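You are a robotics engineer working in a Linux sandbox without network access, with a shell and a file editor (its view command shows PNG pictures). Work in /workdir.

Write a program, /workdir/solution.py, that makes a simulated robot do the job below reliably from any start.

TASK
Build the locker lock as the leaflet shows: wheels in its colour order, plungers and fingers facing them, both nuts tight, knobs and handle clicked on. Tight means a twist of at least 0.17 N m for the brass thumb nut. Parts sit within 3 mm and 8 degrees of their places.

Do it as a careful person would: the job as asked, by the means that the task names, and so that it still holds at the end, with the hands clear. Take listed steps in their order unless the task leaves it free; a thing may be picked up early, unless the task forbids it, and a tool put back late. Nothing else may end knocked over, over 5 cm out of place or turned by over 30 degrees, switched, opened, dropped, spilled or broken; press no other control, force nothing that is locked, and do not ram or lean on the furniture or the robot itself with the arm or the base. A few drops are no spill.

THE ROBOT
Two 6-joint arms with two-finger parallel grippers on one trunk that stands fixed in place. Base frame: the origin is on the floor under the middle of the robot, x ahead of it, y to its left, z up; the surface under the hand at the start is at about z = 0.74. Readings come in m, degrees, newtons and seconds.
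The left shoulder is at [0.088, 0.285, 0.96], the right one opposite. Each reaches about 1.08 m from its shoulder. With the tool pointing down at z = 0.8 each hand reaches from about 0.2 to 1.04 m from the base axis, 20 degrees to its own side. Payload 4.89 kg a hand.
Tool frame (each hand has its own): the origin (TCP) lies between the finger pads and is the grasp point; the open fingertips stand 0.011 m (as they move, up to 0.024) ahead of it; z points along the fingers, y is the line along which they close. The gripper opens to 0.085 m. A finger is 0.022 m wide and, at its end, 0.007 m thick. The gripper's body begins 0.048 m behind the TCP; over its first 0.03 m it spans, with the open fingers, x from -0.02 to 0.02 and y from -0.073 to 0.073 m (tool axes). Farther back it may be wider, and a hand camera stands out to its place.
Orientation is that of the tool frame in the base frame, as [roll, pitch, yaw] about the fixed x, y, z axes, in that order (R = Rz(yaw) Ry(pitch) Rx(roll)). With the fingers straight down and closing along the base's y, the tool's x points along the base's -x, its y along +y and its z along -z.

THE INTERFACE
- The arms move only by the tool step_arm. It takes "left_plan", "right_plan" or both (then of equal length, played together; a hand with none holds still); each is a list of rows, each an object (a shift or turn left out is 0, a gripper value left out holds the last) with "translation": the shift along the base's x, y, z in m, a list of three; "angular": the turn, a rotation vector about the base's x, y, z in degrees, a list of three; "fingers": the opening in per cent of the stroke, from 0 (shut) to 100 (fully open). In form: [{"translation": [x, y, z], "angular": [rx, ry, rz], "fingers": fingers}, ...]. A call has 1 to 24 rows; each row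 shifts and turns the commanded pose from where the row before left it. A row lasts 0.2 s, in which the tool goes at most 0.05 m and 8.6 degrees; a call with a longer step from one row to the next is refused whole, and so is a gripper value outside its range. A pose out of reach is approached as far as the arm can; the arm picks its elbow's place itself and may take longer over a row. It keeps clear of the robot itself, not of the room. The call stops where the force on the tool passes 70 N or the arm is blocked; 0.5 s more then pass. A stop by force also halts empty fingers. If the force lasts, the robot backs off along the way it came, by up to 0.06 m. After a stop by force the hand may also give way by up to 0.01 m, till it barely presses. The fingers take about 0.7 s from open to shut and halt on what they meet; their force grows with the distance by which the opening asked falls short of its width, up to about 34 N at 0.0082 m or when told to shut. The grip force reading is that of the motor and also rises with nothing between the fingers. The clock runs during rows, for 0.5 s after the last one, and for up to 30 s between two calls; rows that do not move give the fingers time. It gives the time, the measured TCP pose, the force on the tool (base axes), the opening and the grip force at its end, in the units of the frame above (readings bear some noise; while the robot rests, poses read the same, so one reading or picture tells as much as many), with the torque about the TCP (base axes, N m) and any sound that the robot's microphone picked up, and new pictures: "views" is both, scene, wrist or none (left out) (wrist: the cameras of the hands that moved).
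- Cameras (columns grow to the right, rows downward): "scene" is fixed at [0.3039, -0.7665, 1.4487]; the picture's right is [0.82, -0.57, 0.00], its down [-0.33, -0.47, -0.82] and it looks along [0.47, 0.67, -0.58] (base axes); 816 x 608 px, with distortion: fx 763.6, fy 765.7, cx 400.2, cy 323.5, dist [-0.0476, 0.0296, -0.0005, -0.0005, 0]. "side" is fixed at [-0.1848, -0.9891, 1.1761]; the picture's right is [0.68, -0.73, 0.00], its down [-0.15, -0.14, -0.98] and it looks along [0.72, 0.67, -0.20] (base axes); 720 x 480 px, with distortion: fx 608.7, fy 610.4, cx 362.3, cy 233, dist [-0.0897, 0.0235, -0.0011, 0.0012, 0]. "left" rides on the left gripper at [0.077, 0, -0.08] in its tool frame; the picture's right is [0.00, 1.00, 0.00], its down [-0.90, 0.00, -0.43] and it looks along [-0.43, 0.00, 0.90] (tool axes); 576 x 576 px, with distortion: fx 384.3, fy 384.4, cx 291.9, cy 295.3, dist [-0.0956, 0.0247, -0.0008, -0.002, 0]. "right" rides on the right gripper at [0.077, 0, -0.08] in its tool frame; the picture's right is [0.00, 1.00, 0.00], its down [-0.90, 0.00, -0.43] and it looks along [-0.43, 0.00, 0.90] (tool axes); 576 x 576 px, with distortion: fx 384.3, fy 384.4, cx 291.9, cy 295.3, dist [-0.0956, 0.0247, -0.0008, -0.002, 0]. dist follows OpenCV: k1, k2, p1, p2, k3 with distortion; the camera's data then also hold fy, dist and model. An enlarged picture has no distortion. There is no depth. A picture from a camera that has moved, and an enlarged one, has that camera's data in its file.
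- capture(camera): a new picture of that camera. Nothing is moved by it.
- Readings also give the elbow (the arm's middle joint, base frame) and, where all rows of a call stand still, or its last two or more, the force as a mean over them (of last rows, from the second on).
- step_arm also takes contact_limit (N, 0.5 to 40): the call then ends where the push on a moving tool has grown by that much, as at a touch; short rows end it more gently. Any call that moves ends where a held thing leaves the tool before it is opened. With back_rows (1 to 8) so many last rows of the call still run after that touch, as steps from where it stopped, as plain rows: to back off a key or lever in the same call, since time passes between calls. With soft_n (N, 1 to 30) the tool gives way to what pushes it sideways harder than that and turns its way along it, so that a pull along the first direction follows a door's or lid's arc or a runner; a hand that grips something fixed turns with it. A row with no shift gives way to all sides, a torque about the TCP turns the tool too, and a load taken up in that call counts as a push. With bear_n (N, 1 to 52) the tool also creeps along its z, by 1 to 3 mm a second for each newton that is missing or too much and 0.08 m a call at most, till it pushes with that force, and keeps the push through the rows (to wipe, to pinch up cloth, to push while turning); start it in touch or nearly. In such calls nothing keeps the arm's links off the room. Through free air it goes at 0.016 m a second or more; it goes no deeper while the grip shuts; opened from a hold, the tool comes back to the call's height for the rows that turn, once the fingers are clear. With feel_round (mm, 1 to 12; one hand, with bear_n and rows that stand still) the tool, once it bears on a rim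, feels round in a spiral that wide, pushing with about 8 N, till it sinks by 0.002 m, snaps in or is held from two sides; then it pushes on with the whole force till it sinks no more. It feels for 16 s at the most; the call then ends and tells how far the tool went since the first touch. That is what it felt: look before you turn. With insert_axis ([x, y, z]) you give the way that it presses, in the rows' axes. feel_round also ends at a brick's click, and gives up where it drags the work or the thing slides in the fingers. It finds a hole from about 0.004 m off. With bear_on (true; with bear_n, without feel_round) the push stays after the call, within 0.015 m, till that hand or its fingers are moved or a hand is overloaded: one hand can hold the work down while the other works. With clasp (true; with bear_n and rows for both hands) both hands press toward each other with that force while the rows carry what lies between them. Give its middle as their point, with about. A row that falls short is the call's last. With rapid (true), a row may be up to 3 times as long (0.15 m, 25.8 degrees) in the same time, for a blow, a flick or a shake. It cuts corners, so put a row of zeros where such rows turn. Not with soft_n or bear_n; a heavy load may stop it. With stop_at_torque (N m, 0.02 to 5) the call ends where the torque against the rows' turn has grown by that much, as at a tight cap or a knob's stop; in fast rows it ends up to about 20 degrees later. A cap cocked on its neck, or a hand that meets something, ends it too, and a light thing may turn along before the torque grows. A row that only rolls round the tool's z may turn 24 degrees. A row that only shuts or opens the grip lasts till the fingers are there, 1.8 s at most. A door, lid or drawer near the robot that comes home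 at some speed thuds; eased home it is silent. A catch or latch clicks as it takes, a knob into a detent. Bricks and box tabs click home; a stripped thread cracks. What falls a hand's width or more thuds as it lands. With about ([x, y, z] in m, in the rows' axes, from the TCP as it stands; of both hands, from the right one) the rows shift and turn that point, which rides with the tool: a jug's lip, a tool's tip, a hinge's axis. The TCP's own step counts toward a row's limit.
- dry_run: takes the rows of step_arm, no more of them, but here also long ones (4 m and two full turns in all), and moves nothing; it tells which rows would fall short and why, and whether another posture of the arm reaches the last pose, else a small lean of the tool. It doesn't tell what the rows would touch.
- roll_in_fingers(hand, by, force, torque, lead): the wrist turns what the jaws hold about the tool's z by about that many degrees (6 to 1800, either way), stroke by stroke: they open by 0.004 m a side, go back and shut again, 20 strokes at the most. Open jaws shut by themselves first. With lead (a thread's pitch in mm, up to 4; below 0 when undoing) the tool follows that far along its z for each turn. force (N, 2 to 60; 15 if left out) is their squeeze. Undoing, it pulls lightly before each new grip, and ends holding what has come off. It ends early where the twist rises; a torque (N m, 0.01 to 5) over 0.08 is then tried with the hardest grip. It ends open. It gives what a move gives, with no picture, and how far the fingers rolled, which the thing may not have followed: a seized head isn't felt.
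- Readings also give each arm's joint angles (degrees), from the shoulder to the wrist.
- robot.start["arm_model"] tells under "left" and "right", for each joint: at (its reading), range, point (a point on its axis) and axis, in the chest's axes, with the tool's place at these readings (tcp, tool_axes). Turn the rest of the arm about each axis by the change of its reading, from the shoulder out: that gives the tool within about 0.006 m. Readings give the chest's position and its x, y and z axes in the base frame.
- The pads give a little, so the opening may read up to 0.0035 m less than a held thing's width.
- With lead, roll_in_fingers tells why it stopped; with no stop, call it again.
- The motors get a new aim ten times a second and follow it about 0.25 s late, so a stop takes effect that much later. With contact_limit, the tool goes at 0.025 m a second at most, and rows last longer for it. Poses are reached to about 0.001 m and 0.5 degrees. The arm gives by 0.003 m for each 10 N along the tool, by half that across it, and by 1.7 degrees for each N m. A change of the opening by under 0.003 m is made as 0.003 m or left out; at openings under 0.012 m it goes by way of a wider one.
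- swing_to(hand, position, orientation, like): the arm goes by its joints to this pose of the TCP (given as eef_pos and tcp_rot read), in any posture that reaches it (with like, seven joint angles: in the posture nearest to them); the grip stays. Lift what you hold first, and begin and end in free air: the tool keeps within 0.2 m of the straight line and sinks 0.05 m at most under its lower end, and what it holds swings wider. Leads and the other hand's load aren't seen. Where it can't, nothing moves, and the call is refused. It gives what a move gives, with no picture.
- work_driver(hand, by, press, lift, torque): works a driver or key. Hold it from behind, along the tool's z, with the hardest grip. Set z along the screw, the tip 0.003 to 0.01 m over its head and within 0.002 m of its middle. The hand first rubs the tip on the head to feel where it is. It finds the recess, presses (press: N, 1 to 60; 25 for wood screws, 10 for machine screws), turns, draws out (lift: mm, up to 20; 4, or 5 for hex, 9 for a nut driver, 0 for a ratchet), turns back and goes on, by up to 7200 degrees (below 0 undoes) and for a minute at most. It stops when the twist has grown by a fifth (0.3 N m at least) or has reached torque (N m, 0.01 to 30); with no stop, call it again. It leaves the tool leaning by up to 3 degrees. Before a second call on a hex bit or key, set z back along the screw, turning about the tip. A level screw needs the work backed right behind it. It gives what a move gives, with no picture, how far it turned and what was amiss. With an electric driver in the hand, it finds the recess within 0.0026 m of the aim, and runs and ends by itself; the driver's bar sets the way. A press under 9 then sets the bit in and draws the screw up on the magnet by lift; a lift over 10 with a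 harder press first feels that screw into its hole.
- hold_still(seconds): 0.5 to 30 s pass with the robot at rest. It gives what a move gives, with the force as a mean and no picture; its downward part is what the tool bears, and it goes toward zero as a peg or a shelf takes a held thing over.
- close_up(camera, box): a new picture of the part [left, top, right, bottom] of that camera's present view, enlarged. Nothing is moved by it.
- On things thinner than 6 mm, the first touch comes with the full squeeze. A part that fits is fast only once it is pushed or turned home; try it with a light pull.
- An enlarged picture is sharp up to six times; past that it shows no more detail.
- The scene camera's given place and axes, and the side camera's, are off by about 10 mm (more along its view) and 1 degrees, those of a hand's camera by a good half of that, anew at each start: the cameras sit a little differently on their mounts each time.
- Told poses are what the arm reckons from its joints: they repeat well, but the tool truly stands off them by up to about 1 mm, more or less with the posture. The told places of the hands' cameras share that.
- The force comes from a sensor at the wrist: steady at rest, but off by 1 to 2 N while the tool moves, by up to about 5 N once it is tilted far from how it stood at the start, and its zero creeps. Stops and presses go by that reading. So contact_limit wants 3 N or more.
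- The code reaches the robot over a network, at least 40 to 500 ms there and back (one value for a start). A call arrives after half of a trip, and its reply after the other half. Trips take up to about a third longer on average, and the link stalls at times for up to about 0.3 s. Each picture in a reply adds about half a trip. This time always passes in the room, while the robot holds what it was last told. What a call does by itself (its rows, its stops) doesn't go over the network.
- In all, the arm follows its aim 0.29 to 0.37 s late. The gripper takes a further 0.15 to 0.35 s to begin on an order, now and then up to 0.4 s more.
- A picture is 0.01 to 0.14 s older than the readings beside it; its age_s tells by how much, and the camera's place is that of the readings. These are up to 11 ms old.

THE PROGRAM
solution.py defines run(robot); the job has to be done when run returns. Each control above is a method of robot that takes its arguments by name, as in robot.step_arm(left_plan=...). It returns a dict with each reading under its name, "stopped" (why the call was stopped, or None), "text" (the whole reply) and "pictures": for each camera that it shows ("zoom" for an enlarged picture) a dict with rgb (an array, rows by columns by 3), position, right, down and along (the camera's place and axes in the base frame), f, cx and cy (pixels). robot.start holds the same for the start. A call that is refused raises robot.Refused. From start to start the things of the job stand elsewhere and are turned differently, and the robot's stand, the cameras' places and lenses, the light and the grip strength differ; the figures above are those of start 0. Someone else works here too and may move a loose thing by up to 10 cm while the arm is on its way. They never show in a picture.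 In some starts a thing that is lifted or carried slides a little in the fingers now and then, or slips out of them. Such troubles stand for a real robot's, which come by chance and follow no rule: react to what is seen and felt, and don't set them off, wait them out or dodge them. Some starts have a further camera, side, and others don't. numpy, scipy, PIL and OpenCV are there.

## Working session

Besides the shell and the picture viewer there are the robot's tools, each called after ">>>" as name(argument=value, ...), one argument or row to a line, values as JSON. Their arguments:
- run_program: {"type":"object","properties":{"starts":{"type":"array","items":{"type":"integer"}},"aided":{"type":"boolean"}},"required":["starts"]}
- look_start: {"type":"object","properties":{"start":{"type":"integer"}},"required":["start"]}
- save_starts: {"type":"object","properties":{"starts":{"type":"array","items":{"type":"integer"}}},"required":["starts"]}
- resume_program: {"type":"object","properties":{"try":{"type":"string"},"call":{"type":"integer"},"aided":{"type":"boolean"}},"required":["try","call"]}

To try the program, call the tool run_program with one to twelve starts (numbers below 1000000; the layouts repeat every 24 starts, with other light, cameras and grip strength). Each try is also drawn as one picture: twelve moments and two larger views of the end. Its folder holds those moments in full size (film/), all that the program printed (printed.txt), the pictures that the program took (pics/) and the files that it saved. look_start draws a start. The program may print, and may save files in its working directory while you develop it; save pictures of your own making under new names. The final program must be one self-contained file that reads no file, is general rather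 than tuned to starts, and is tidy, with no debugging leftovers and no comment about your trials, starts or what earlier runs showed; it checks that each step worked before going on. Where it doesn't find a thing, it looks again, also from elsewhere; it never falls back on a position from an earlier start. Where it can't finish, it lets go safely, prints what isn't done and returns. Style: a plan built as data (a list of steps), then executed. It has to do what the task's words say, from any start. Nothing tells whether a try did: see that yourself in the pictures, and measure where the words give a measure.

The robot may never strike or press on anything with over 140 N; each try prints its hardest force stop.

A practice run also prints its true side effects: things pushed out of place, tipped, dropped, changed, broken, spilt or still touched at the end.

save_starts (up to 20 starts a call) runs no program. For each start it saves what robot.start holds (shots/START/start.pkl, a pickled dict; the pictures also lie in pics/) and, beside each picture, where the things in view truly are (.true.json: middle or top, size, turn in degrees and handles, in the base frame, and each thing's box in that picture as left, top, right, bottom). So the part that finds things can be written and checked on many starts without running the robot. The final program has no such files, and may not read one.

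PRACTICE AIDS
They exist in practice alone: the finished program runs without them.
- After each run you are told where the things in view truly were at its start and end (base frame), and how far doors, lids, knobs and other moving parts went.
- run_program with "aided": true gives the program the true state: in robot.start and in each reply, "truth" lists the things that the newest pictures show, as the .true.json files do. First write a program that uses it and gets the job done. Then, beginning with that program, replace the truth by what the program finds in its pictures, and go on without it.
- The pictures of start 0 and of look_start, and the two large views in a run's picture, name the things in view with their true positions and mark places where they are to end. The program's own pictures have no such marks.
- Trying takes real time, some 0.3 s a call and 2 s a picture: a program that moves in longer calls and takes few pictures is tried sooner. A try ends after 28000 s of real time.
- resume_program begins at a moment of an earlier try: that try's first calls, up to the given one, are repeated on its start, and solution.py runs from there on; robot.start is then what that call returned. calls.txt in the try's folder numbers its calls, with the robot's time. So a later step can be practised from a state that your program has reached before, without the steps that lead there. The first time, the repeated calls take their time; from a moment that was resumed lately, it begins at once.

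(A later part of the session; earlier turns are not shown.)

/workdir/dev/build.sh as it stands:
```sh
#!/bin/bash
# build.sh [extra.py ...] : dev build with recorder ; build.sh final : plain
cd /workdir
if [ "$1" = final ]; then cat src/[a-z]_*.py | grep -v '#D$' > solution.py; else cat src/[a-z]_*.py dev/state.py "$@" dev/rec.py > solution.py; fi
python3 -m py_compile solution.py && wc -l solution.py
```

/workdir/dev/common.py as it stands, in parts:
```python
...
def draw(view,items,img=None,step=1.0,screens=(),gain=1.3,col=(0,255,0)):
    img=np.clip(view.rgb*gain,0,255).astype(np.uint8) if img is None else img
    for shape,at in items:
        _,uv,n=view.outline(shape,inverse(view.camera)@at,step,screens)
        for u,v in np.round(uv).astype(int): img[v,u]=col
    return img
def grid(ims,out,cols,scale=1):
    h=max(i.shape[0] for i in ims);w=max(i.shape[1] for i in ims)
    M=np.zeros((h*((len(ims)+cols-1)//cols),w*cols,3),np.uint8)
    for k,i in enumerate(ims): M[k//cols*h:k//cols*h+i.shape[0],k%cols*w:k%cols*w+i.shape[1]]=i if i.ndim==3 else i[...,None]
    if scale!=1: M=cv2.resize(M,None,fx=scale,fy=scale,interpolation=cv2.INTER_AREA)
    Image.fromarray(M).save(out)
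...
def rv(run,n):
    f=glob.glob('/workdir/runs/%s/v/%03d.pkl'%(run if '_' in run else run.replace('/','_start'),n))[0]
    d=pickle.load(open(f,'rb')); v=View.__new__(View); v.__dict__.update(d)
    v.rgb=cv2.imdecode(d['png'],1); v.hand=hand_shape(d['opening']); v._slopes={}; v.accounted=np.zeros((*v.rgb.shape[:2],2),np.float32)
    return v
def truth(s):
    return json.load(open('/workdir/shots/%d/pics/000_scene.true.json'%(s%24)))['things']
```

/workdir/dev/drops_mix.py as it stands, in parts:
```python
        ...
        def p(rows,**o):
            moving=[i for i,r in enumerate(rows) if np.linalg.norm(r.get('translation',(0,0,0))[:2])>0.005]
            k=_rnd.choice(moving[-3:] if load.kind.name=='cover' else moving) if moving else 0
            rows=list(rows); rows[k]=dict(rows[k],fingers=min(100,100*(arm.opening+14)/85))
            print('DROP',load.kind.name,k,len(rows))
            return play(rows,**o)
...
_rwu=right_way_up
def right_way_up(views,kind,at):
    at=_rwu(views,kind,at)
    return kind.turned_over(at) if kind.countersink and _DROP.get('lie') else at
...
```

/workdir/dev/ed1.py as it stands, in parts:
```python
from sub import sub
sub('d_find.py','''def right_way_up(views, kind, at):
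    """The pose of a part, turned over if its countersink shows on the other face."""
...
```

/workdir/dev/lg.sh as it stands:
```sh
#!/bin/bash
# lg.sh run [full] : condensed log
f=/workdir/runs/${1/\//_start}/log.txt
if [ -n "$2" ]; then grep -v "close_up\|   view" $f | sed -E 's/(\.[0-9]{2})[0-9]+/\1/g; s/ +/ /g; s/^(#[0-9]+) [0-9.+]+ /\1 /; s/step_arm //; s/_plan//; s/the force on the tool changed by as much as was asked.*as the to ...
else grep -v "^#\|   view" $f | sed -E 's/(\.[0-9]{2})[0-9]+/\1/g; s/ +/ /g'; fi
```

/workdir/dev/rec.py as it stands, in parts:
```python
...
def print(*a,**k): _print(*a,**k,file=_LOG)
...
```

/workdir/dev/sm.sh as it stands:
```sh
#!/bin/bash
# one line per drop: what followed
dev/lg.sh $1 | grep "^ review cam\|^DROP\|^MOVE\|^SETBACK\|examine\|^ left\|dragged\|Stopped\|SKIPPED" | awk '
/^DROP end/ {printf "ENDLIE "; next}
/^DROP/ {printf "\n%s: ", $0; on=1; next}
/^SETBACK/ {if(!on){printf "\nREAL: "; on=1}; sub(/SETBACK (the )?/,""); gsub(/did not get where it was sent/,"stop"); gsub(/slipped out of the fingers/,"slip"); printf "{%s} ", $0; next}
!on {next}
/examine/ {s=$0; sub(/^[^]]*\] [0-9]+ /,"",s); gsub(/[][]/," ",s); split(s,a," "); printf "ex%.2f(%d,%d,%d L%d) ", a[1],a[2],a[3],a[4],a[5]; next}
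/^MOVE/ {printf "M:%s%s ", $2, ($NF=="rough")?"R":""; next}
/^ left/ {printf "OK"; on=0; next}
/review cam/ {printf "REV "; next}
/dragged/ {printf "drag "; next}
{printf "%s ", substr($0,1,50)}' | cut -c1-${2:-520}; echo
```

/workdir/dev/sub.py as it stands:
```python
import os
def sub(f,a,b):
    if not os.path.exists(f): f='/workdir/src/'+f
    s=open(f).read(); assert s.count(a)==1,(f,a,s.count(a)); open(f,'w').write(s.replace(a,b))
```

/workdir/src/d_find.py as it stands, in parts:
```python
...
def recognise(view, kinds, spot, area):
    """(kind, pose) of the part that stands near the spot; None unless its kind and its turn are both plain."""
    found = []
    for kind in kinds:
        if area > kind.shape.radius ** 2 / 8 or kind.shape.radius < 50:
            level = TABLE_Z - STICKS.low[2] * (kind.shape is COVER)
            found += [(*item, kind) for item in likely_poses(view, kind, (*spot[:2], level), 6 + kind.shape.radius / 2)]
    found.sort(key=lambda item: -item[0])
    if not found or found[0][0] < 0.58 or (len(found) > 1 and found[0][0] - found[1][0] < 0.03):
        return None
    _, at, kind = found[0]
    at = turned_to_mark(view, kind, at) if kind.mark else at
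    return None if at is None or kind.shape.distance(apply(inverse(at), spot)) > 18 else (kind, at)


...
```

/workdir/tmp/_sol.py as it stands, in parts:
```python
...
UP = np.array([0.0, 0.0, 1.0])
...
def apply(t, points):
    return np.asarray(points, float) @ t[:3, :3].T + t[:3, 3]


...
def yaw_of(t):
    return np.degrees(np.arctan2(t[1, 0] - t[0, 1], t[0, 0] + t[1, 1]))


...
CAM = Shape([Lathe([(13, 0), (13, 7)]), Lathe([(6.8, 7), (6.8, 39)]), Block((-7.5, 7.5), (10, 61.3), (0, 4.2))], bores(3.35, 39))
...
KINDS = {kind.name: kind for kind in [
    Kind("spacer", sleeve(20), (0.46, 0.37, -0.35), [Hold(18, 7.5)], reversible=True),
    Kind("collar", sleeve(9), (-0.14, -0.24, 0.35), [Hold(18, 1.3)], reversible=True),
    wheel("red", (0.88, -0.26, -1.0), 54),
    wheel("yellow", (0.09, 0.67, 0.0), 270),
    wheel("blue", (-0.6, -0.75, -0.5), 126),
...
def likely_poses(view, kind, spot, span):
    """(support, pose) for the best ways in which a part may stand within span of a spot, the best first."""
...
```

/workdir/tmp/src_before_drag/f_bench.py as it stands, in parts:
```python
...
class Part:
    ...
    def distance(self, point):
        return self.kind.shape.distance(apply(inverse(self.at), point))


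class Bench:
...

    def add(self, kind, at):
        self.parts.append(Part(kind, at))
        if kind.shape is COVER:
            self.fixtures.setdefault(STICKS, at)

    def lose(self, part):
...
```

View /workdir/tmp/m1.png

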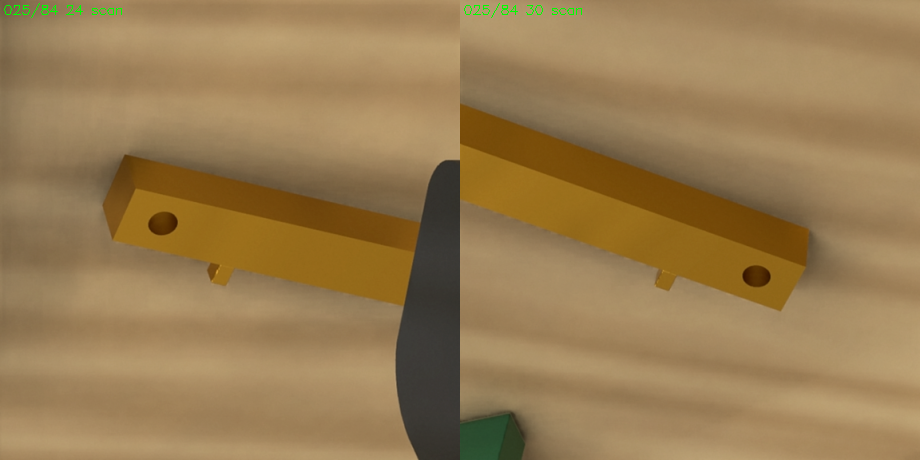

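```bash
cd /workdir/dev; export OMP_NUM_THREADS=1; grep -n "cam" ../runs/025_start89/log.txt | grep -v camera| head -8 | cut -c1-150; python3 - <<'E'
from sub import sub
sub('d_find.py','6 + kind.shape.radius / 2)]','max(6 + kind.shape.radius / 2, kind.shape.radius - 8))]')
from common import *
print([t for t in truth(17) if 'cam' in t['name']])
E
cat > t_rec.py <<'E'
from common import *
import re
tot=0
for f in sorted(glob.glob('/workdir/runs/0[12]*/log.txt'))[int(sys.argv[1])::2]:
    run=f.split('/')[-2]; n=None
    if int(run[:3])<16: continue
    for l in open(f):
        if l.startswith('MOVE'): break
        m=re.match(r'   view (\d+) by scan',l)
        if m: n=int(m.group(1))
        m=re.match(r"  patch \[(.*?)\] (\d+) \('(cover|fence|cam)', array\(\[(.*?)\]\), (-?\d+)\)",l)
        if m:
            try: v=rv(run,n)
            except Exception: continue
            r=recognise(v,[KINDS[m.group(3)]],np.r_[[float(x) for x in m.group(1).split()],750],int(m.group(2))); tot+=1
            if not r or np.linalg.norm(r[1][:2,3]-eval(m.group(4)))>1: print(run,n,m.group(3),m.group(4),r and r[1][:2,3])
print(tot)
E
(timeout 400 python3 t_rec.py 0 > ../tmp/pa.txt &); timeout 400 python3 t_rec.py 1; sleep 8; cat ../tmp/pa.txt
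```

```text
153:  patch [ 841.84 -286.28] 338 ('cam', array([ 844.61, -289.08]), -133)
162:  patch [ 869.87 -261.4 ] 558 ('cam', array([ 843.96, -287.89]), -52)
554:MOVE cam right None 0.0 0 rough
560:  confirm cam 0.0012639912493036306 [-0.88  1.25  0.    0.    0.   -2.95] False
562:SETBACK the cam is not as it was last seen
563:MOVE cam right seat 0.0 23.0 
567:  confirm cam 0.9168270989212159 [-0.16  0.27  0.    0.    0.   -0.28] False
620:  examine cam [ 873.76 -198.58  750.  ] 54 0.8526402793160734 [ 874.22 -198.48  759.5 ] 0.0 -61.11661585310497
[{'name': 'steel latch cam', 'centre': [0.863, -0.273, 0.76], 'size': [0.026, 0.074, 0.039], 'yaw': -52.0, 'tilt': 0, 'foot_top_z': [0.74, 0.779], 'box': [520, 412, 548, 453]}]
025_start85 22 cover 1060.37,  -51.08 None
95
016_start13 21 cover 1063.46,  -37.98 None
017_start13 21 cover 1061.08,  -68.61 None
025_start84 24 fence 863.97, 319.48 [880.28 379.28]
025_start84 30 fence 896.35, 439.31 [880.03 379.49]
99
```

```bash
cd /workdir/dev; export OMP_NUM_THREADS=1; sed -n 150,162p ../runs/025_start89/log.txt | cut -c1-130; python3 - <<'E'
from common import *
import re
n=None
for l in open('/workdir/runs/025_start89/log.txt'):
    m=re.match(r'   view (\d+) by scan',l)
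    if m: n=int(m.group(1))
    if "338 ('cam'" in l: break
v=rv('025/89',n); r=likely_poses(v,KINDS['cam'],(841.84,-286.28,740),36); print(n,[(s,yaw_of(a)) for s,a in r])
grid([draw(v,[(CAM,r[0][1])],step=0.3)],'/workdir/tmp/m1.png',1)
E
```

```text
  patch [ 678.32 -100.46] 540 ('knob', array([679.09, -99.78]), 72)
#70 224+2.4 close_up {'camera': 'right', 'box': [11, 296, 145, 430]} t=None 
   view 45 by scan
  patch [ 841.84 -286.28] 338 ('cam', array([ 844.61, -289.08]), -133)
#71 227+2.0 close_up {'camera': 'right', 'box': [6, 359, 102, 455]} t=None 
   view 46 by scan
  patch [ 904.3  -338.24] 156 ('spacer', array([ 917.45, -343.4 ]), 0)
#72 229+2.8 step_arm {'right_plan': 11} t=101.0 [663.0, -299.6, 1019.9] [179.9, -0.2, 170.4] F[-0.1, -0.5, -0.1] M[0.05, -0.02, -0
#73 232+4.7 close_up {'camera': 'right', 'box': [0, 0, 576, 576]} t=None 
   view 47 by scan
#74 237+1.3 close_up {'camera': 'right', 'box': [297, 317, 419, 439]} t=None 
   view 48 by scan
  patch [ 869.87 -261.4 ] 558 ('cam', array([ 843.96, -287.89]), -52)
45 [(0.722969442250042, np.float64(-133.27445331017418)), (0.4934194513079941, np.float64(55.95385946370186))]
```

View /workdir/tmp/m1.png

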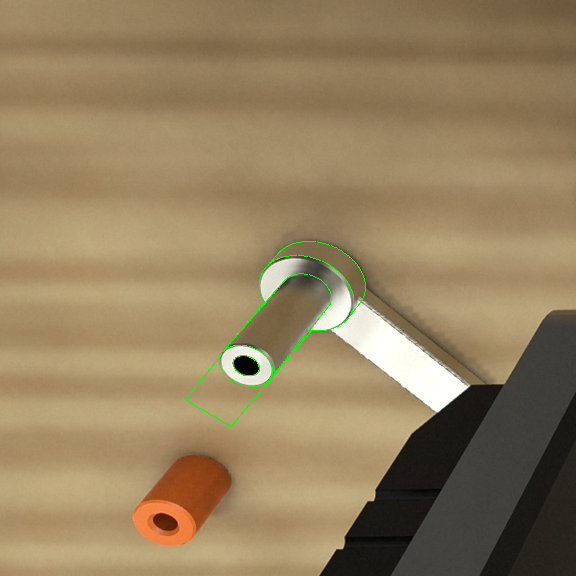

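```bash
cd /workdir/dev; python3 - <<'E'
from sub import sub
sub('f_bench.py','''    def add(self, kind, at):
        self.parts.append(Part(kind, at))
''','''    def add(self, kind, at):
        """Notes a sighting, in place of any earlier one of the same part."""
        core = apply(at, kind.shape.middle * UP)
        self.parts = [p for p in self.parts if p.kind is not kind or p.fitted or p.distance(core) > 0] + [Part(kind, at)]
''')
E
sed -i 's/^def right_way_up(views,kind,at):/def right_way_up(views,kind,at,known):/; s/at=_rwu(views,kind,at)/at=_rwu(views,kind,at,known)/' drops*.py; ./build.sh
```

```text
2189 solution.py
```

>>> run_program(
  starts=[120,121,122,123,124,125,126,127,128,129,130,131],
)

```text
start 120: the program ran to its end; ended at 1352 s after 557 calls; force stops 0; side effects: none; picture: runs/026_start120/film.png
truly, at the start (base frame, m): white collar middle [0.735, 0.24, 0.744], turned -50.0 degrees; red code wheel middle [0.962, 0.026, 0.755], turned -15.0 degrees; green click spring middle [0.578, 0.215, 0.749], turned -82.0 degrees; white collar middle [0.882, 0.288, 0.744], turned 13.0 degrees; yellow code wheel middle [0.932, 0.47, 0.755], turned 73.0 degrees; green click spring middle [0.678, 0.145, 0.749], turned -75.0 degrees; white collar middle [0.786, 0.337, 0.744], turned 170.0 degrees; blue code wheel middle [0.977, 0.115, 0.755], turned 93.0 degrees; green click spring middle [1.001, 0.205, 0.749], turned -115.0 degrees; brass fence bar middle [1.036, 0.368, 0.747], turned 110.0 degrees; steel latch cam middle [0.846, -0.479, 0.76], turned 4.0 degrees; orange spacer middle [0.669, 0.051, 0.75], turned -67.0 degrees; orange spacer middle [0.618, -0.216, 0.75], turned 5.0 degrees; teal lock cover middle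 [0.958, -0.205, 0.757], turned -104.0 degrees; black number knob middle [0.717, -0.023, 0.75], turned 3.0 degrees; black number knob middle [0.612, -0.09, 0.75], turned -93.0 degrees
truly, at the end (base frame, m): white collar middle [0.851, 0.128, 0.766], turned -65.0 degrees; red code wheel middle [0.85, 0.128, 0.786], turned -89.0 degrees; green click spring middle [0.881, 0.066, 0.771], turned -90.0 degrees; white collar middle [0.85, 0.066, 0.766], turned -1.0 degrees; yellow code wheel middle [0.85, 0.066, 0.786], turned -89.0 degrees; green click spring middle [0.881, 0.128, 0.771], turned -90.0 degrees; white collar middle [0.85, 0.004, 0.766], turned 154.0 degrees; blue code wheel middle [0.85, 0.003, 0.786], turned -90.0 degrees; green click spring middle [0.881, 0.004, 0.771], turned -90.0 degrees; brass fence bar middle [0.82, 0.066, 0.769], turned -90.0 degrees; steel latch cam middle [0.874, -0.062, 0.782], turned -90.0 degrees; orange spacer middle [0.85, 0.178, 0.772], turned -68.0 degrees; orange spacer middle [0.85, -0.119, 0.772], turned -4.0 degrees; teal lock cover middle [0.851, 0.03, 0.785], turned -90.0 degrees; black number knob middle [0.85, 0.128, 0.8], turned -87.0 degrees; black number knob middle [0.85, 0.003, 0.8], turned -90.0 degrees

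start 121: the program ran to its end; ended at 1225 s after 482 calls; force stops 0; side effects: none; picture: runs/026_start121/film.png
truly, at the start (base frame, m): white collar middle [0.679, 0.37, 0.744], turned 116.0 degrees; red code wheel middle [0.873, 0.439, 0.755], turned 135.0 degrees; green click spring middle [0.949, 0.121, 0.749], turned 95.0 degrees; white collar middle [0.734, 0.17, 0.744], turned -53.0 degrees; yellow code wheel middle [0.843, 0.318, 0.755], turned -159.0 degrees; green click spring middle [0.947, 0.227, 0.749], turned 42.0 degrees; white collar middle [0.707, 0.131, 0.744], turned -88.0 degrees; blue code wheel middle [0.682, 0.284, 0.755], turned 10.0 degrees; green click spring middle [0.768, 0.357, 0.749], turned 51.0 degrees; brass fence bar middle [0.992, 0.318, 0.747], turned 174.0 degrees; steel latch cam middle [0.867, -0.236, 0.76], turned 135.0 degrees; orange spacer middle [0.906, -0.165, 0.75], turned 53.0 degrees; orange spacer middle [0.648, -0.262, 0.75], turned 99.0 degrees; teal lock cover middle [0.995, -0.139, 0.757], turned -89.0 degrees; black number knob middle [0.716, 0.034, 0.75], turned -15.0 degrees; black number knob middle [0.932, -0.43, 0.75], turned -158.0 degrees
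truly, at the end (base frame, m): white collar middle [0.85, 0.004, 0.766], turned 85.0 degrees; red code wheel middle [0.85, 0.128, 0.786], turned -90.0 degrees; green click spring middle [0.881, 0.004, 0.771], turned -90.0 degrees; white collar middle [0.85, 0.128, 0.766], turned -53.0 degrees; yellow code wheel middle [0.851, 0.066, 0.786], turned -89.0 degrees; green click spring middle [0.881, 0.128, 0.771], turned -90.0 degrees; white collar middle [0.85, 0.066, 0.766], turned -84.0 degrees; blue code wheel middle [0.85, 0.004, 0.786], turned -90.0 degrees; green click spring middle [0.881, 0.065, 0.771], turned -90.0 degrees; brass fence bar middle [0.819, 0.066, 0.769], turned -90.0 degrees; steel latch cam middle [0.874, -0.062, 0.782], turned -90.0 degrees; orange spacer middle [0.85, 0.177, 0.772], turned -174.0 degrees; orange spacer middle [0.85, -0.118, 0.772], turned 104.0 degrees; teal lock cover middle [0.851, 0.03, 0.785], turned -90.0 degrees; black number knob middle [0.85, 0.128, 0.8], turned -88.0 degrees; black number knob middle [0.85, 0.004, 0.8], turned -93.0 degrees

start 122: the program ran to its end; ended at 1261 s after 510 calls; force stops 0; side effects: none; picture: runs/026_start122/film.png
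truly, at the start (base frame, m): white collar middle [0.994, 0.059, 0.744], turned 23.0 degrees; red code wheel middle [0.751, 0.295, 0.755], turned -84.0 degrees; green click spring middle [0.942, 0.426, 0.749], turned 79.0 degrees; white collar middle [1.058, 0.127, 0.744], turned 67.0 degrees; yellow code wheel middle [0.854, 0.518, 0.755], turned -18.0 degrees; green click spring middle [0.889, 0.294, 0.749], turned -60.0 degrees; white collar middle [0.869, 0.251, 0.744], turned -174.0 degrees; blue code wheel middle [1.052, 0.355, 0.755], turned 93.0 degrees; green click spring middle [0.66, 0.077, 0.749], turned -33.0 degrees; brass fence bar middle [0.953, 0.206, 0.747], turned -87.0 degrees; steel latch cam middle [0.699, -0.053, 0.76], turned 89.0 degrees; orange spacer middle [0.706, -0.432, 0.75], turned -151.0 degrees; orange spacer middle [0.844, -0.402, 0.75], turned 133.0 degrees; teal lock cover middle [0.989, -0.2, 0.757], turned -86.0 degrees; black number knob middle [0.751, -0.155, 0.75], turned -51.0 degrees; black number knob middle [0.582, -0.245, 0.75], turned 114.0 degrees
truly, at the end (base frame, m): white collar middle [0.85, 0.065, 0.766], turned 114.0 degrees; red code wheel middle [0.85, 0.128, 0.786], turned -90.0 degrees; green click spring middle [0.881, 0.004, 0.771], turned -91.0 degrees; white collar middle [0.85, 0.004, 0.766], turned -67.0 degrees; yellow code wheel middle [0.85, 0.066, 0.786], turned -91.0 degrees; green click spring middle [0.881, 0.128, 0.771], turned -90.0 degrees; white collar middle [0.85, 0.128, 0.766], turned 172.0 degrees; blue code wheel middle [0.85, 0.004, 0.786], turned -89.0 degrees; green click spring middle [0.88, 0.065, 0.771], turned -90.0 degrees; brass fence bar middle [0.819, 0.066, 0.769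], turned -90.0 degrees; steel latch cam middle [0.875, -0.062, 0.782], turned -90.0 degrees; orange spacer middle [0.85, -0.119, 0.772], turned -121.0 degrees; orange spacer middle [0.85, 0.178, 0.772], turned 29.0 degrees; teal lock cover middle [0.85, 0.03, 0.785], turned -90.0 degrees; black number knob middle [0.85, 0.128, 0.8], turned -88.0 degrees; black number knob middle [0.85, 0.066, 0.8], turned -93.0 degrees

start 123: the program ran to its end; ended at 1496 s after 535 calls; force stops 0; side effects: none; picture: runs/026_start123/film.png
truly, at the start (base frame, m): white collar middle [0.725, -0.04, 0.744], turned -174.0 degrees; red code wheel middle [0.982, 0.466, 0.755], turned 115.0 degrees; green click spring middle [0.711, 0.261, 0.749], turned -39.0 degrees; white collar middle [0.766, 0.405, 0.744], turned -178.0 degrees; yellow code wheel middle [0.892, 0.364, 0.755], turned 39.0 degrees; green click spring middle [0.983, 0.244, 0.749], turned -45.0 degrees; white collar middle [0.948, 0.565, 0.744], turned 125.0 degrees; blue code wheel middle [0.718, 0.137, 0.755], turned -108.0 degrees; green click spring middle [0.717, 0.405, 0.749], turned -122.0 degrees; brass fence bar middle [0.65, 0.579, 0.747], turned 5.0 degrees; steel latch cam middle [0.737, 0.04, 0.76], turned 6.0 degrees; orange spacer middle [0.661, -0.063, 0.75], turned -102.0 degrees; orange spacer middle [0.88, -0.105, 0.75], turned 7.0 degrees; teal lock cover middle [0.966, -0.096, 0.757], turned -96.0 degrees; black number knob middle [0.626, 0.098, 0.75], turned 143.0 degrees; black number knob middle [0.95, 0.181, 0.75], turned 96.0 degrees
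truly, at the end (base frame, m): white collar middle [0.85, 0.166, 0.766], turned -128.0 degrees; red code wheel middle [0.85, 0.228, 0.786], turned -91.0 degrees; green click spring middle [0.881, 0.227, 0.771], turned -90.0 degrees; white collar middle [0.85, 0.227, 0.766], turned 167.0 degrees; yellow code wheel middle [0.85, 0.166, 0.786], turned -90.0 degrees; green click spring middle [0.88, 0.104, 0.771], turned -90.0 degrees; blue code wheel middle [0.85, 0.104, 0.786], turned -89.0 degrees; green click spring middle [0.881, 0.166, 0.771], turned -91.0 degrees; brass fence bar middle [0.819, 0.165, 0.769], turned -90.0 degrees; steel latch cam middle [0.874, 0.038, 0.782], turned -90.0 degrees; orange spacer middle [0.85, 0.278, 0.772], turned -68.0 degrees; orange spacer middle [0.849, -0.018, 0.772], turned -19.0 degrees; teal lock cover middle [0.849, 0.13, 0.785], turned -90.0 degrees; black number knob middle [0.85, 0.228, 0.8], turned -92.0 degrees; black number knob middle [0.85, 0.166, 0.8], turned -90.0 degrees; black number knob middle [0.85, 0.104, 0.8], turned -90.0 degrees

start 124: the program ran to its end; ended at 1411 s after 563 calls; force stops 0; side effects: none; picture: runs/026_start124/film.png
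truly, at the start (base frame, m): white collar middle [0.757, 0.37, 0.744], turned -34.0 degrees; red code wheel middle [1.001, 0.007, 0.755], turned 175.0 degrees; green click spring middle [0.958, 0.287, 0.749], turned -50.0 degrees; white collar middle [0.7, 0.112, 0.744], turned -158.0 degrees; yellow code wheel middle [1.037, 0.477, 0.755], turned -93.0 degrees; green click spring middle [0.905, 0.35, 0.749], turned 20.0 degrees; white collar middle [0.853, 0.491, 0.744], turned 128.0 degrees; blue code wheel middle [0.704, -0.023, 0.755], turned 59.0 degrees; green click spring middle [0.846, 0.278, 0.749], turned 55.0 degrees; brass fence bar middle [1.008, 0.25, 0.747], turned -90.0 degrees; steel latch cam middle [0.591, -0.199, 0.76], turned 106.0 degrees; orange spacer middle [0.645, 0.013, 0.75], turned -28.0 degrees; orange spacer middle [0.701, -0.146, 0.75], turned -13.0 degrees; teal lock cover middle [0.963, -0.215, 0.757], turned -95.0 degrees; black number knob middle [0.776, -0.294, 0.75], turned 82.0 degrees; black number knob middle [0.827, -0.204, 0.75], turned -168.0 degrees
truly, at the end (base frame, m): white collar middle [0.85, 0.066, 0.766], turned -23.0 degrees; red code wheel middle [0.85, 0.128, 0.786], turned -95.0 degrees; green click spring middle [0.88, 0.065, 0.771], turned -90.0 degrees; white collar middle [0.85, 0.127, 0.766], turned -159.0 degrees; yellow code wheel middle [0.85, 0.066, 0.786], turned -85.0 degrees; green click spring middle [0.881, 0.128, 0.771], turned -90.0 degrees; white collar middle [0.851, 0.004, 0.766], turned 54.0 degrees; blue code wheel middle [0.85, 0.004, 0.786], turned -89.0 degrees; green click spring middle [0.881, 0.003, 0.771], turned -90.0 degrees; brass fence bar middle [0.819, 0.065, 0.769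], turned -90.0 degrees; steel latch cam middle [0.875, -0.062, 0.782], turned -90.0 degrees; orange spacer middle [0.85, 0.177, 0.772], turned -12.0 degrees; orange spacer middle [0.849, -0.118, 0.772], turned -10.0 degrees; teal lock cover middle [0.851, 0.03, 0.785], turned -90.0 degrees; black number knob middle [0.85, 0.128, 0.8], turned -88.0 degrees; black number knob middle [0.85, 0.066, 0.8], turned -90.0 degrees

start 125: the program ran to its end; ended at 2139 s after 845 calls; force stops 0; side effects: none; picture: runs/026_start125/film.png
truly, at the start (base frame, m): white collar middle [0.851, 0.341, 0.744], turned -82.0 degrees; red code wheel middle [0.737, 0.247, 0.755], turned 169.0 degrees; green click spring middle [0.682, 0.093, 0.749], turned -55.0 degrees; white collar middle [1.042, 0.39, 0.744], turned 154.0 degrees; yellow code wheel middle [1.026, 0.495, 0.755], turned -79.0 degrees; green click spring middle [1.098, 0.337, 0.749], turned 42.0 degrees; white collar middle [0.819, 0.502, 0.744], turned 113.0 degrees; blue code wheel middle [0.75, 0.41, 0.755], turned -140.0 degrees; green click spring middle [0.736, 0.022, 0.749], turned -4.0 degrees; brass fence bar middle [0.981, 0.105, 0.747], turned -73.0 degrees; steel latch cam middle [0.682, -0.098, 0.76], turned -3.0 degrees; orange spacer middle [0.758, -0.11, 0.75], turned 0.0 degrees; orange spacer middle [0.659, -0.223, 0.75], turned 111.0 degrees; teal lock cover middle [0.984, -0.184, 0.757], turned -84.0 degrees; black number knob middle [0.69, -0.025, 0.75], turned 163.0 degrees; black number knob middle [0.69, -0.3, 0.75], turned -61.0 degrees
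truly, at the end (base frame, m): white collar middle [0.85, 0.128, 0.766], turned -96.0 degrees; red code wheel middle [0.85, 0.128, 0.786], turned -91.0 degrees; green click spring middle [0.881, 0.066, 0.771], turned -90.0 degrees; white collar middle [0.85, 0.004, 0.766], turned -106.0 degrees; yellow code wheel middle [0.85, 0.066, 0.786], turned -90.0 degrees; green click spring middle [0.88, 0.003, 0.771], turned -90.0 degrees; white collar middle [0.85, 0.066, 0.766], turned -172.0 degrees; blue code wheel middle [0.85, 0.004, 0.786], turned -91.0 degrees; green click spring middle [0.88, 0.128, 0.771], turned -90.0 degrees; brass fence bar middle [0.819, 0.065, 0.769], turned -90.0 degrees; steel latch cam middle [0.874, -0.062, 0.782], turned -89.0 degrees; orange spacer middle [0.85, 0.178, 0.772], turned 4.0 degrees; orange spacer middle [0.85, -0.118, 0.772], turned 127.0 degrees; teal lock cover middle [0.851, 0.03, 0.785], turned -90.0 degrees; black number knob middle [0.85, 0.128, 0.8], turned -89.0 degrees; black number knob middle [0.85, 0.066, 0.8], turned -90.0 degrees

start 126: the program ran to its end; ended at 1297 s after 478 calls; force stops 0; side effects: none; picture: runs/026_start126/film.png
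truly, at the start (base frame, m): white collar middle [0.987, 0.256, 0.744], turned -135.0 degrees; red code wheel middle [0.831, 0.398, 0.755], turned -177.0 degrees; green click spring middle [0.895, 0.506, 0.749], turned 44.0 degrees; white collar middle [0.707, 0.051, 0.744], turned -34.0 degrees; yellow code wheel middle [0.69, 0.412, 0.755], turned -33.0 degrees; green click spring middle [0.621, 0.118, 0.749], turned -49.0 degrees; white collar middle [0.73, 0.183, 0.744], turned 94.0 degrees; blue code wheel middle [0.85, 0.266, 0.755], turned 4.0 degrees; green click spring middle [0.787, 0.316, 0.749], turned -67.0 degrees; brass fence bar middle [1.062, 0.38, 0.747], turned 87.0 degrees; steel latch cam middle [0.625, -0.054, 0.76], turned 103.0 degrees; orange spacer middle [0.8, -0.327, 0.75], turned 89.0 degrees; orange spacer middle [0.755, -0.123, 0.75], turned -71.0 degrees; teal lock cover middle [0.985, -0.201, 0.757], turned -83.0 degrees; black number knob middle [0.88, -0.356, 0.75], turned -19.0 degrees; black number knob middle [0.625, -0.187, 0.75], turned 42.0 degrees
truly, at the end (base frame, m): white collar middle [0.85, 0.003, 0.766], turned -29.0 degrees; red code wheel middle [0.85, 0.128, 0.786], turned -90.0 degrees; green click spring middle [0.881, 0.004, 0.771], turned -90.0 degrees; white collar middle [0.85, 0.065, 0.766], turned -38.0 degrees; yellow code wheel middle [0.85, 0.066, 0.786], turned -90.0 degrees; green click spring middle [0.881, 0.065, 0.771], turned -90.0 degrees; white collar middle [0.85, 0.127, 0.766], turned 96.0 degrees; blue code wheel middle [0.85, 0.004, 0.786], turned -90.0 degrees; green click spring middle [0.881, 0.127, 0.771], turned -90.0 degrees; brass fence bar middle [0.819, 0.066, 0.769],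 turned -90.0 degrees; steel latch cam middle [0.875, -0.062, 0.782], turned -90.0 degrees; orange spacer middle [0.85, -0.118, 0.772], turned 104.0 degrees; orange spacer middle [0.85, 0.178, 0.772], turned -59.0 degrees; teal lock cover middle [0.85, 0.03, 0.785], turned -90.0 degrees; black number knob middle [0.85, 0.004, 0.8], turned -90.0 degrees; black number knob middle [0.85, 0.066, 0.8], turned -87.0 degrees

start 127: the program ran to its end; ended at 1373 s after 510 calls; force stops 0; side effects: none; picture: runs/026_start127/film.png
truly, at the start (base frame, m): white collar middle [0.639, 0.033, 0.744], turned -82.0 degrees; red code wheel middle [0.891, 0.287, 0.755], turned -7.0 degrees; green click spring middle [0.949, -0.057, 0.749], turned -151.0 degrees; white collar middle [0.744, 0.094, 0.744], turned -159.0 degrees; yellow code wheel middle [0.854, 0.458, 0.755], turned -60.0 degrees; green click spring middle [0.968, 0.353, 0.749], turned -50.0 degrees; white collar middle [0.833, 0.337, 0.744], turned -121.0 degrees; blue code wheel middle [1.018, 0.051, 0.755], turned 19.0 degrees; green click spring middle [0.973, 0.206, 0.749], turned -16.0 degrees; brass fence bar middle [0.832, 0.185, 0.747], turned -170.0 degrees; steel latch cam middle [0.915, -0.257, 0.76], turned 49.0 degrees; orange spacer middle [0.865, -0.395, 0.75], turned -55.0 degrees; orange spacer middle [0.786, -0.475, 0.75], turned 1.0 degrees; teal lock cover middle [1.005, -0.236, 0.757], turned -90.0 degrees; black number knob middle [0.665, -0.035, 0.75], turned 134.0 degrees; black number knob middle [0.885, -0.466, 0.75], turned -116.0 degrees
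truly, at the end (base frame, m): white collar middle [0.85, 0.016, 0.766], turned -98.0 degrees; red code wheel middle [0.851, 0.078, 0.786], turned -88.0 degrees; green click spring middle [0.881, 0.016, 0.771], turned -90.0 degrees; white collar middle [0.85, 0.077, 0.766], turned -161.0 degrees; yellow code wheel middle [0.85, 0.016, 0.786], turned -91.0 degrees; green click spring middle [0.881, 0.078, 0.771], turned -91.0 degrees; white collar middle [0.85, -0.046, 0.766], turned -135.0 degrees; blue code wheel middle [0.85, -0.046, 0.786], turned -91.0 degrees; green click spring middle [0.881, -0.047, 0.771], turned -90.0 degrees; brass fence bar middle [0.819, 0.016, 0.769], turned -90.0 degrees; steel latch cam middle [0.875, -0.112, 0.782], turned -91.0 degrees; orange spacer middle [0.85, 0.128, 0.772], turned -144.0 degrees; orange spacer middle [0.85, -0.168, 0.772], turned 33.0 degrees; teal lock cover middle [0.85, -0.02, 0.785], turned -90.0 degrees; black number knob middle [0.851, 0.078, 0.8], turned -93.0 degrees; black number knob middle [0.85, -0.046, 0.8], turned -92.0 degrees

start 128: the program ran to its end; ended at 1128 s after 452 calls; force stops 0; side effects: none; picture: runs/026_start128/film.png
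truly, at the start (base frame, m): white collar middle [0.645, 0.368, 0.744], turned 11.0 degrees; red code wheel middle [0.751, 0.056, 0.755], turned 18.0 degrees; green click spring middle [0.731, 0.238, 0.749], turned 83.0 degrees; white collar middle [0.834, 0.441, 0.744], turned 115.0 degrees; yellow code wheel middle [0.843, 0.286, 0.755], turned -128.0 degrees; green click spring middle [0.737, 0.18, 0.749], turned -58.0 degrees; white collar middle [0.634, 0.243, 0.744], turned -76.0 degrees; blue code wheel middle [0.991, 0.034, 0.755], turned 39.0 degrees; green click spring middle [0.596, 0.315, 0.749], turned -99.0 degrees; brass fence bar middle [0.963, 0.443, 0.747], turned -115.0 degrees; steel latch cam middle [0.571, -0.069, 0.76], turned 32.0 degrees; orange spacer middle [0.735, -0.142, 0.75], turned 23.0 degrees; orange spacer middle [0.669, -0.171, 0.75], turned -40.0 degrees; teal lock cover middle [1.002, -0.234, 0.757], turned -87.0 degrees; black number knob middle [0.765, -0.34, 0.75], turned -103.0 degrees; black number knob middle [0.948, -0.489, 0.75], turned 67.0 degrees
truly, at the end (base frame, m): white collar middle [0.85, 0.066, 0.766], turned -19.0 degrees; red code wheel middle [0.85, 0.128, 0.786], turned -89.0 degrees; green click spring middle [0.88, 0.004, 0.771], turned -90.0 degrees; white collar middle [0.85, 0.004, 0.766], turned 88.0 degrees; yellow code wheel middle [0.85, 0.066, 0.786], turned -89.0 degrees; green click spring middle [0.881, 0.128, 0.771], turned -90.0 degrees; white collar middle [0.85, 0.128, 0.766], turned -90.0 degrees; blue code wheel middle [0.85, 0.004, 0.786], turned -89.0 degrees; green click spring middle [0.881, 0.065, 0.771], turned -90.0 degrees; brass fence bar middle [0.819, 0.066, 0.769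], turned -90.0 degrees; steel latch cam middle [0.874, -0.062, 0.782], turned -90.0 degrees; orange spacer middle [0.85, 0.178, 0.772], turned 40.0 degrees; orange spacer middle [0.85, -0.118, 0.772], turned -42.0 degrees; teal lock cover middle [0.85, 0.03, 0.785], turned -90.0 degrees; black number knob middle [0.85, 0.066, 0.8], turned -91.0 degrees; black number knob middle [0.85, 0.004, 0.8], turned -92.0 degrees

start 129: the program ran to its end; ended at 1314 s after 486 calls; force stops 0; side effects: none; picture: runs/026_start129/film.png
truly, at the start (base frame, m): white collar middle [0.955, 0.427, 0.744], turned -77.0 degrees; red code wheel middle [0.915, 0.278, 0.755], turned -37.0 degrees; green click spring middle [1.001, 0.183, 0.749], turned -15.0 degrees; white collar middle [0.935, 0.494, 0.744], turned 113.0 degrees; yellow code wheel middle [0.653, 0.279, 0.755], turned 125.0 degrees; green click spring middle [0.731, 0.069, 0.749], turned 103.0 degrees; white collar middle [0.966, 0.119, 0.744], turned -77.0 degrees; blue code wheel middle [0.739, 0.236, 0.755], turned -138.0 degrees; green click spring middle [0.587, 0.195, 0.749], turned 21.0 degrees; brass fence bar middle [1.117, 0.313, 0.747], turned 176.0 degrees; steel latch cam middle [1.001, 0.061, 0.76], turned -109.0 degrees; orange spacer middle [0.699, -0.229, 0.75], turned 91.0 degrees; orange spacer middle [0.729, -0.451, 0.75], turned 75.0 degrees; teal lock cover middle [0.997, -0.169, 0.757], turned -84.0 degrees; black number knob middle [0.741, -0.058, 0.75], turned -62.0 degrees; black number knob middle [0.737, 0.141, 0.75], turned -139.0 degrees
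truly, at the end (base frame, m): white collar middle [0.85, 0.128, 0.766], turned -107.0 degrees; red code wheel middle [0.85, 0.128, 0.786], turned -90.0 degrees; green click spring middle [0.88, 0.003, 0.771], turned -90.0 degrees; white collar middle [0.851, 0.004, 0.766], turned 8.0 degrees; yellow code wheel middle [0.85, 0.066, 0.786], turned -89.0 degrees; green click spring middle [0.881, 0.127, 0.771], turned -90.0 degrees; white collar middle [0.85, 0.065, 0.766], turned -158.0 degrees; blue code wheel middle [0.85, 0.004, 0.786], turned -90.0 degrees; green click spring middle [0.88, 0.065, 0.771], turned -90.0 degrees; brass fence bar middle [0.82, 0.066, 0.769], turned -90.0 degrees; steel latch cam middle [0.875, -0.062, 0.782], turned -91.0 degrees; orange spacer middle [0.85, 0.178, 0.772], turned 106.0 degrees; orange spacer middle [0.85, -0.119, 0.772], turned 105.0 degrees; teal lock cover middle [0.85, 0.03, 0.785], turned -90.0 degrees; black number knob middle [0.85, 0.066, 0.8], turned -89.0 degrees; black number knob middle [0.85, 0.128, 0.8], turned -91.0 degrees

start 130: the program ran to its end; ended at 1412 s after 529 calls; force stops 0; side effects: none; picture: runs/026_start130/film.png
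truly, at the start (base frame, m): white collar middle [0.807, 0.402, 0.744], turned 176.0 degrees; red code wheel middle [0.771, 0.484, 0.755], turned -46.0 degrees; green click spring middle [0.961, 0.115, 0.749], turned -156.0 degrees; white collar middle [0.617, 0.054, 0.744], turned 96.0 degrees; yellow code wheel middle [0.749, 0.316, 0.755], turned -91.0 degrees; green click spring middle [0.931, 0.285, 0.749], turned 60.0 degrees; white collar middle [0.727, 0.127, 0.744], turned 105.0 degrees; blue code wheel middle [0.813, 0.257, 0.755], turned -73.0 degrees; green click spring middle [0.658, 0.224, 0.749], turned -16.0 degrees; brass fence bar middle [1.098, 0.389, 0.747], turned -74.0 degrees; steel latch cam middle [0.814, -0.372, 0.76], turned -178.0 degrees; orange spacer middle [0.732, -0.161, 0.75], turned 47.0 degrees; orange spacer middle [0.673, -0.115, 0.75], turned 176.0 degrees; teal lock cover middle [0.996, -0.113, 0.757], turned -93.0 degrees; black number knob middle [0.974, -0.4, 0.75], turned -159.0 degrees; black number knob middle [0.739, -0.008, 0.75], turned -21.0 degrees
truly, at the end (base frame, m): white collar middle [0.85, 0.004, 0.766], turned 112.0 degrees; red code wheel middle [0.85, 0.128, 0.786], turned -90.0 degrees; green click spring middle [0.88, 0.003, 0.771], turned -89.0 degrees; white collar middle [0.85, 0.066, 0.766], turned 97.0 degrees; yellow code wheel middle [0.85, 0.065, 0.786], turned -90.0 degrees; green click spring middle [0.881, 0.066, 0.771], turned -90.0 degrees; white collar middle [0.85, 0.128, 0.766], turned 82.0 degrees; blue code wheel middle [0.85, 0.004, 0.786], turned -89.0 degrees; green click spring middle [0.881, 0.128, 0.771], turned -90.0 degrees; brass fence bar middle [0.819, 0.066,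 0.769], turned -90.0 degrees; steel latch cam middle [0.875, -0.063, 0.782], turned -90.0 degrees; orange spacer middle [0.85, -0.119, 0.772], turned 47.0 degrees; orange spacer middle [0.85, 0.178, 0.772], turned -173.0 degrees; teal lock cover middle [0.85, 0.03, 0.785], turned -90.0 degrees; black number knob middle [0.85, 0.065, 0.8], turned -91.0 degrees; black number knob middle [0.85, 0.128, 0.8], turned -88.0 degrees

start 131: the program ran to its end; ended at 1305 s after 488 calls; force stops 0; side effects: none; picture: runs/026_start131/film.png
truly, at the start (base frame, m): white collar middle [1.012, 0.392, 0.744], turned 82.0 degrees; red code wheel middle [0.935, 0.336, 0.755], turned -68.0 degrees; green click spring middle [0.784, 0.581, 0.749], turned -53.0 degrees; white collar middle [0.671, 0.257, 0.744], turned 55.0 degrees; yellow code wheel middle [0.577, 0.331, 0.755], turned 78.0 degrees; green click spring middle [1.055, 0.144, 0.749], turned -78.0 degrees; white collar middle [0.816, 0.353, 0.744], turned 99.0 degrees; blue code wheel middle [0.968, 0.119, 0.755], turned -136.0 degrees; green click spring middle [0.757, 0.352, 0.749], turned -21.0 degrees; brass fence bar middle [0.939, 0.523, 0.747], turned -99.0 degrees; steel latch cam middle [0.886, -0.185, 0.76], turned -32.0 degrees; orange spacer middle [0.931, -0.306, 0.75], turned -33.0 degrees; orange spacer middle [0.838, -0.289, 0.75], turned 46.0 degrees; teal lock cover middle [0.98, -0.103, 0.757], turned -87.0 degrees; black number knob middle [0.788, -0.177, 0.75], turned 10.0 degrees; black number knob middle [0.888, -0.084, 0.75], turned 25.0 degrees
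truly, at the end (base frame, m): white collar middle [0.85, 0.103, 0.766], turned -68.0 degrees; red code wheel middle [0.85, 0.227, 0.786], turned -90.0 degrees; green click spring middle [0.881, 0.166, 0.771], turned -90.0 degrees; white collar middle [0.85, 0.166, 0.766], turned 40.0 degrees; yellow code wheel middle [0.85, 0.166, 0.786], turned -91.0 degrees; green click spring middle [0.881, 0.104, 0.771], turned -90.0 degrees; white collar middle [0.85, 0.228, 0.766], turned 100.0 degrees; blue code wheel middle [0.85, 0.104, 0.786], turned -91.0 degrees; green click spring middle [0.881, 0.227, 0.771], turned -90.0 degrees; brass fence bar middle [0.819, 0.166, 0.769], turned -90.0 degrees; steel latch cam middle [0.875, 0.038, 0.782], turned -90.0 degrees; orange spacer middle [0.849, -0.018, 0.772], turned -17.0 degrees; orange spacer middle [0.85, 0.278, 0.772], turned -43.0 degrees; teal lock cover middle [0.85, 0.13, 0.785], turned -90.0 degrees; black number knob middle [0.85, 0.166, 0.8], turned -90.0 degrees; black number knob middle [0.85, 0.104, 0.8], turned -90.0 degrees
```

```bash
cd /workdir; for s in $(seq 120 131); do f=runs/026_start$s; echo "== $s printed:[$(cat $f/printed.txt | head -c 200)] tight:$(grep -c 'screwed True' $f/log.txt) snaps:$(grep -c 'pressed snap' $f/log.txt)/$(grep -c '  pressed' $f/log.txt) $(grep 'review \(knob\|handle\)' $f/log.txt | tail -4 | sed -E 's/.*[a-z] \[([^]]*)\].*/\1/' | awk '{printf "(%.1f %.1f %.1f %.0f)", $1,$2,$3,$6}')"; dev/sm.sh 026/$s 700 | grep -v '^$'; done
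```

```text
== 120 printed:[] tight:2 snaps:4/4 (0.3 -0.3 -0.3 0)(0.7 0.3 -0.3 1)(0.7 0.7 -0.2 3)(0.2 -0.1 -1.9 0)
REAL: {fingers shut to 0 mm on the spacer} ex0.99(693,-240,750 L0) M:spacer OK
== 121 printed:[] tight:2 snaps:4/4 (0.7 0.3 -0.2 2)(-0.4 0.3 0.1 0)(0.8 0.3 -0.3 0)(0.6 0.7 0.0 -3)
REAL: {fingers shut to 0 mm on the spacer} ex0.97(665,-213,750 L0) M:spacer OK
== 122 printed:[] tight:2 snaps:4/4 (-0.1 0.5 -0.4 -1)(0.2 0.3 0.2 3)(0.3 0.6 0.5 -2)(0.0 0.1 1.1 2)
== 123 printed:[] tight:2 snaps:4/4 (-0.0 0.6 0.3 0)(-0.3 0.0 0.7 -1)(0.3 0.2 0.3 0)(0.4 0.2 -1.6 1)
REAL: {right arm stop} ex0.94(878,-99,750 L0) M:spacer OK
== 124 printed:[] tight:2 snaps:4/4 (0.3 0.2 1.1 0)(0.3 0.2 0.9 2)(0.2 0.5 1.2 1)(0.2 0.9 -0.4 1)
REAL: {right arm stop} ex0.83(695,-105,759 L0) M:cam OK
REAL: {right arm stop} ex0.67(576,-284,758 L43) ex0.69(576,-284,758 L42) M:handle OK
== 125 printed:[] tight:2 snaps:4/5 (-0.2 0.3 0.3 1)(0.6 0.7 -0.0 0)(0.5 -0.4 -1.7 0)(0.8 0.2 -0.1 -2)
REAL: {red wheel is not as it was last seen} ex0.87(669,277,755 L0) M:red OK
REAL: {left arm stop} ex0.86(716,222,755 L0) M:yellow OK
REAL: {left arm stop} ex0.84(823,96,771 L90) ex0.80(823,96,771 L90) M:clickR ex0.84(707,124,747 L90) M:click OK
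REAL: {right arm stop} ex0.76(941,-115,762 L13) ex0.83(940,-115,763 L14) REV M:cover {cover cannot be made out in the fingers} ex0.88(901,-126,776 L11) ex0.89(901,-126,776 L11) M:coverR ex0.94(599,-129,743 L0) REV M:cover OK
REAL: {knob cannot be made out in the fingers} ex0.89(827,-446,750 L0) M:knob {knob cannot be made out in the fingers} ex0.88(827,-446,750 L0) M:knob OK
== 126 printed:[] tight:2 snaps:4/4 (-0.3 0.5 0.1 -2)(-0.1 0.8 -0.4 3)(1.1 -0.5 -2.0 0)(-0.0 0.7 -0.3 0)
== 127 printed:[] tight:2 snaps:4/5 (0.7 0.2 -0.0 -1)(0.6 -0.3 -2.2 -1)(0.5 0.5 -0.3 0)(0.8 -0.2 -0.9 -3)
== 128 printed:[] tight:2 snaps:4/4 (0.3 0.2 0.2 0)(0.6 -0.3 -1.8 0)(-0.1 -0.1 0.5 1)(0.8 0.1 0.2 -1)
== 129 printed:[] tight:2 snaps:4/4 (0.8 0.4 -0.9 -1)(0.3 0.4 0.6 1)(0.4 0.4 0.3 0)(0.4 0.3 0.7 -2)
== 130 printed:[] tight:2 snaps:4/4 (-0.1 0.3 0.1 2)(0.7 -0.6 -2.1 0)(0.5 0.3 -0.2 -4)(0.2 -0.1 0.1 -1)
REAL: {left arm stop} ex0.97(744,31,744 L0) M:collar OK
REAL: {fingers shut to 23 mm on the fence} ex0.89(1097,370,747 L0) M:fence {left arm stop} ex0.89(682,89,747 L0) M:fence OK
== 131 printed:[] tight:2 snaps:4/4 (-0.0 -0.1 0.1 0)(0.5 0.6 0.2 0)(-0.2 0.3 0.1 0)(0.6 0.4 -1.3 1)
```

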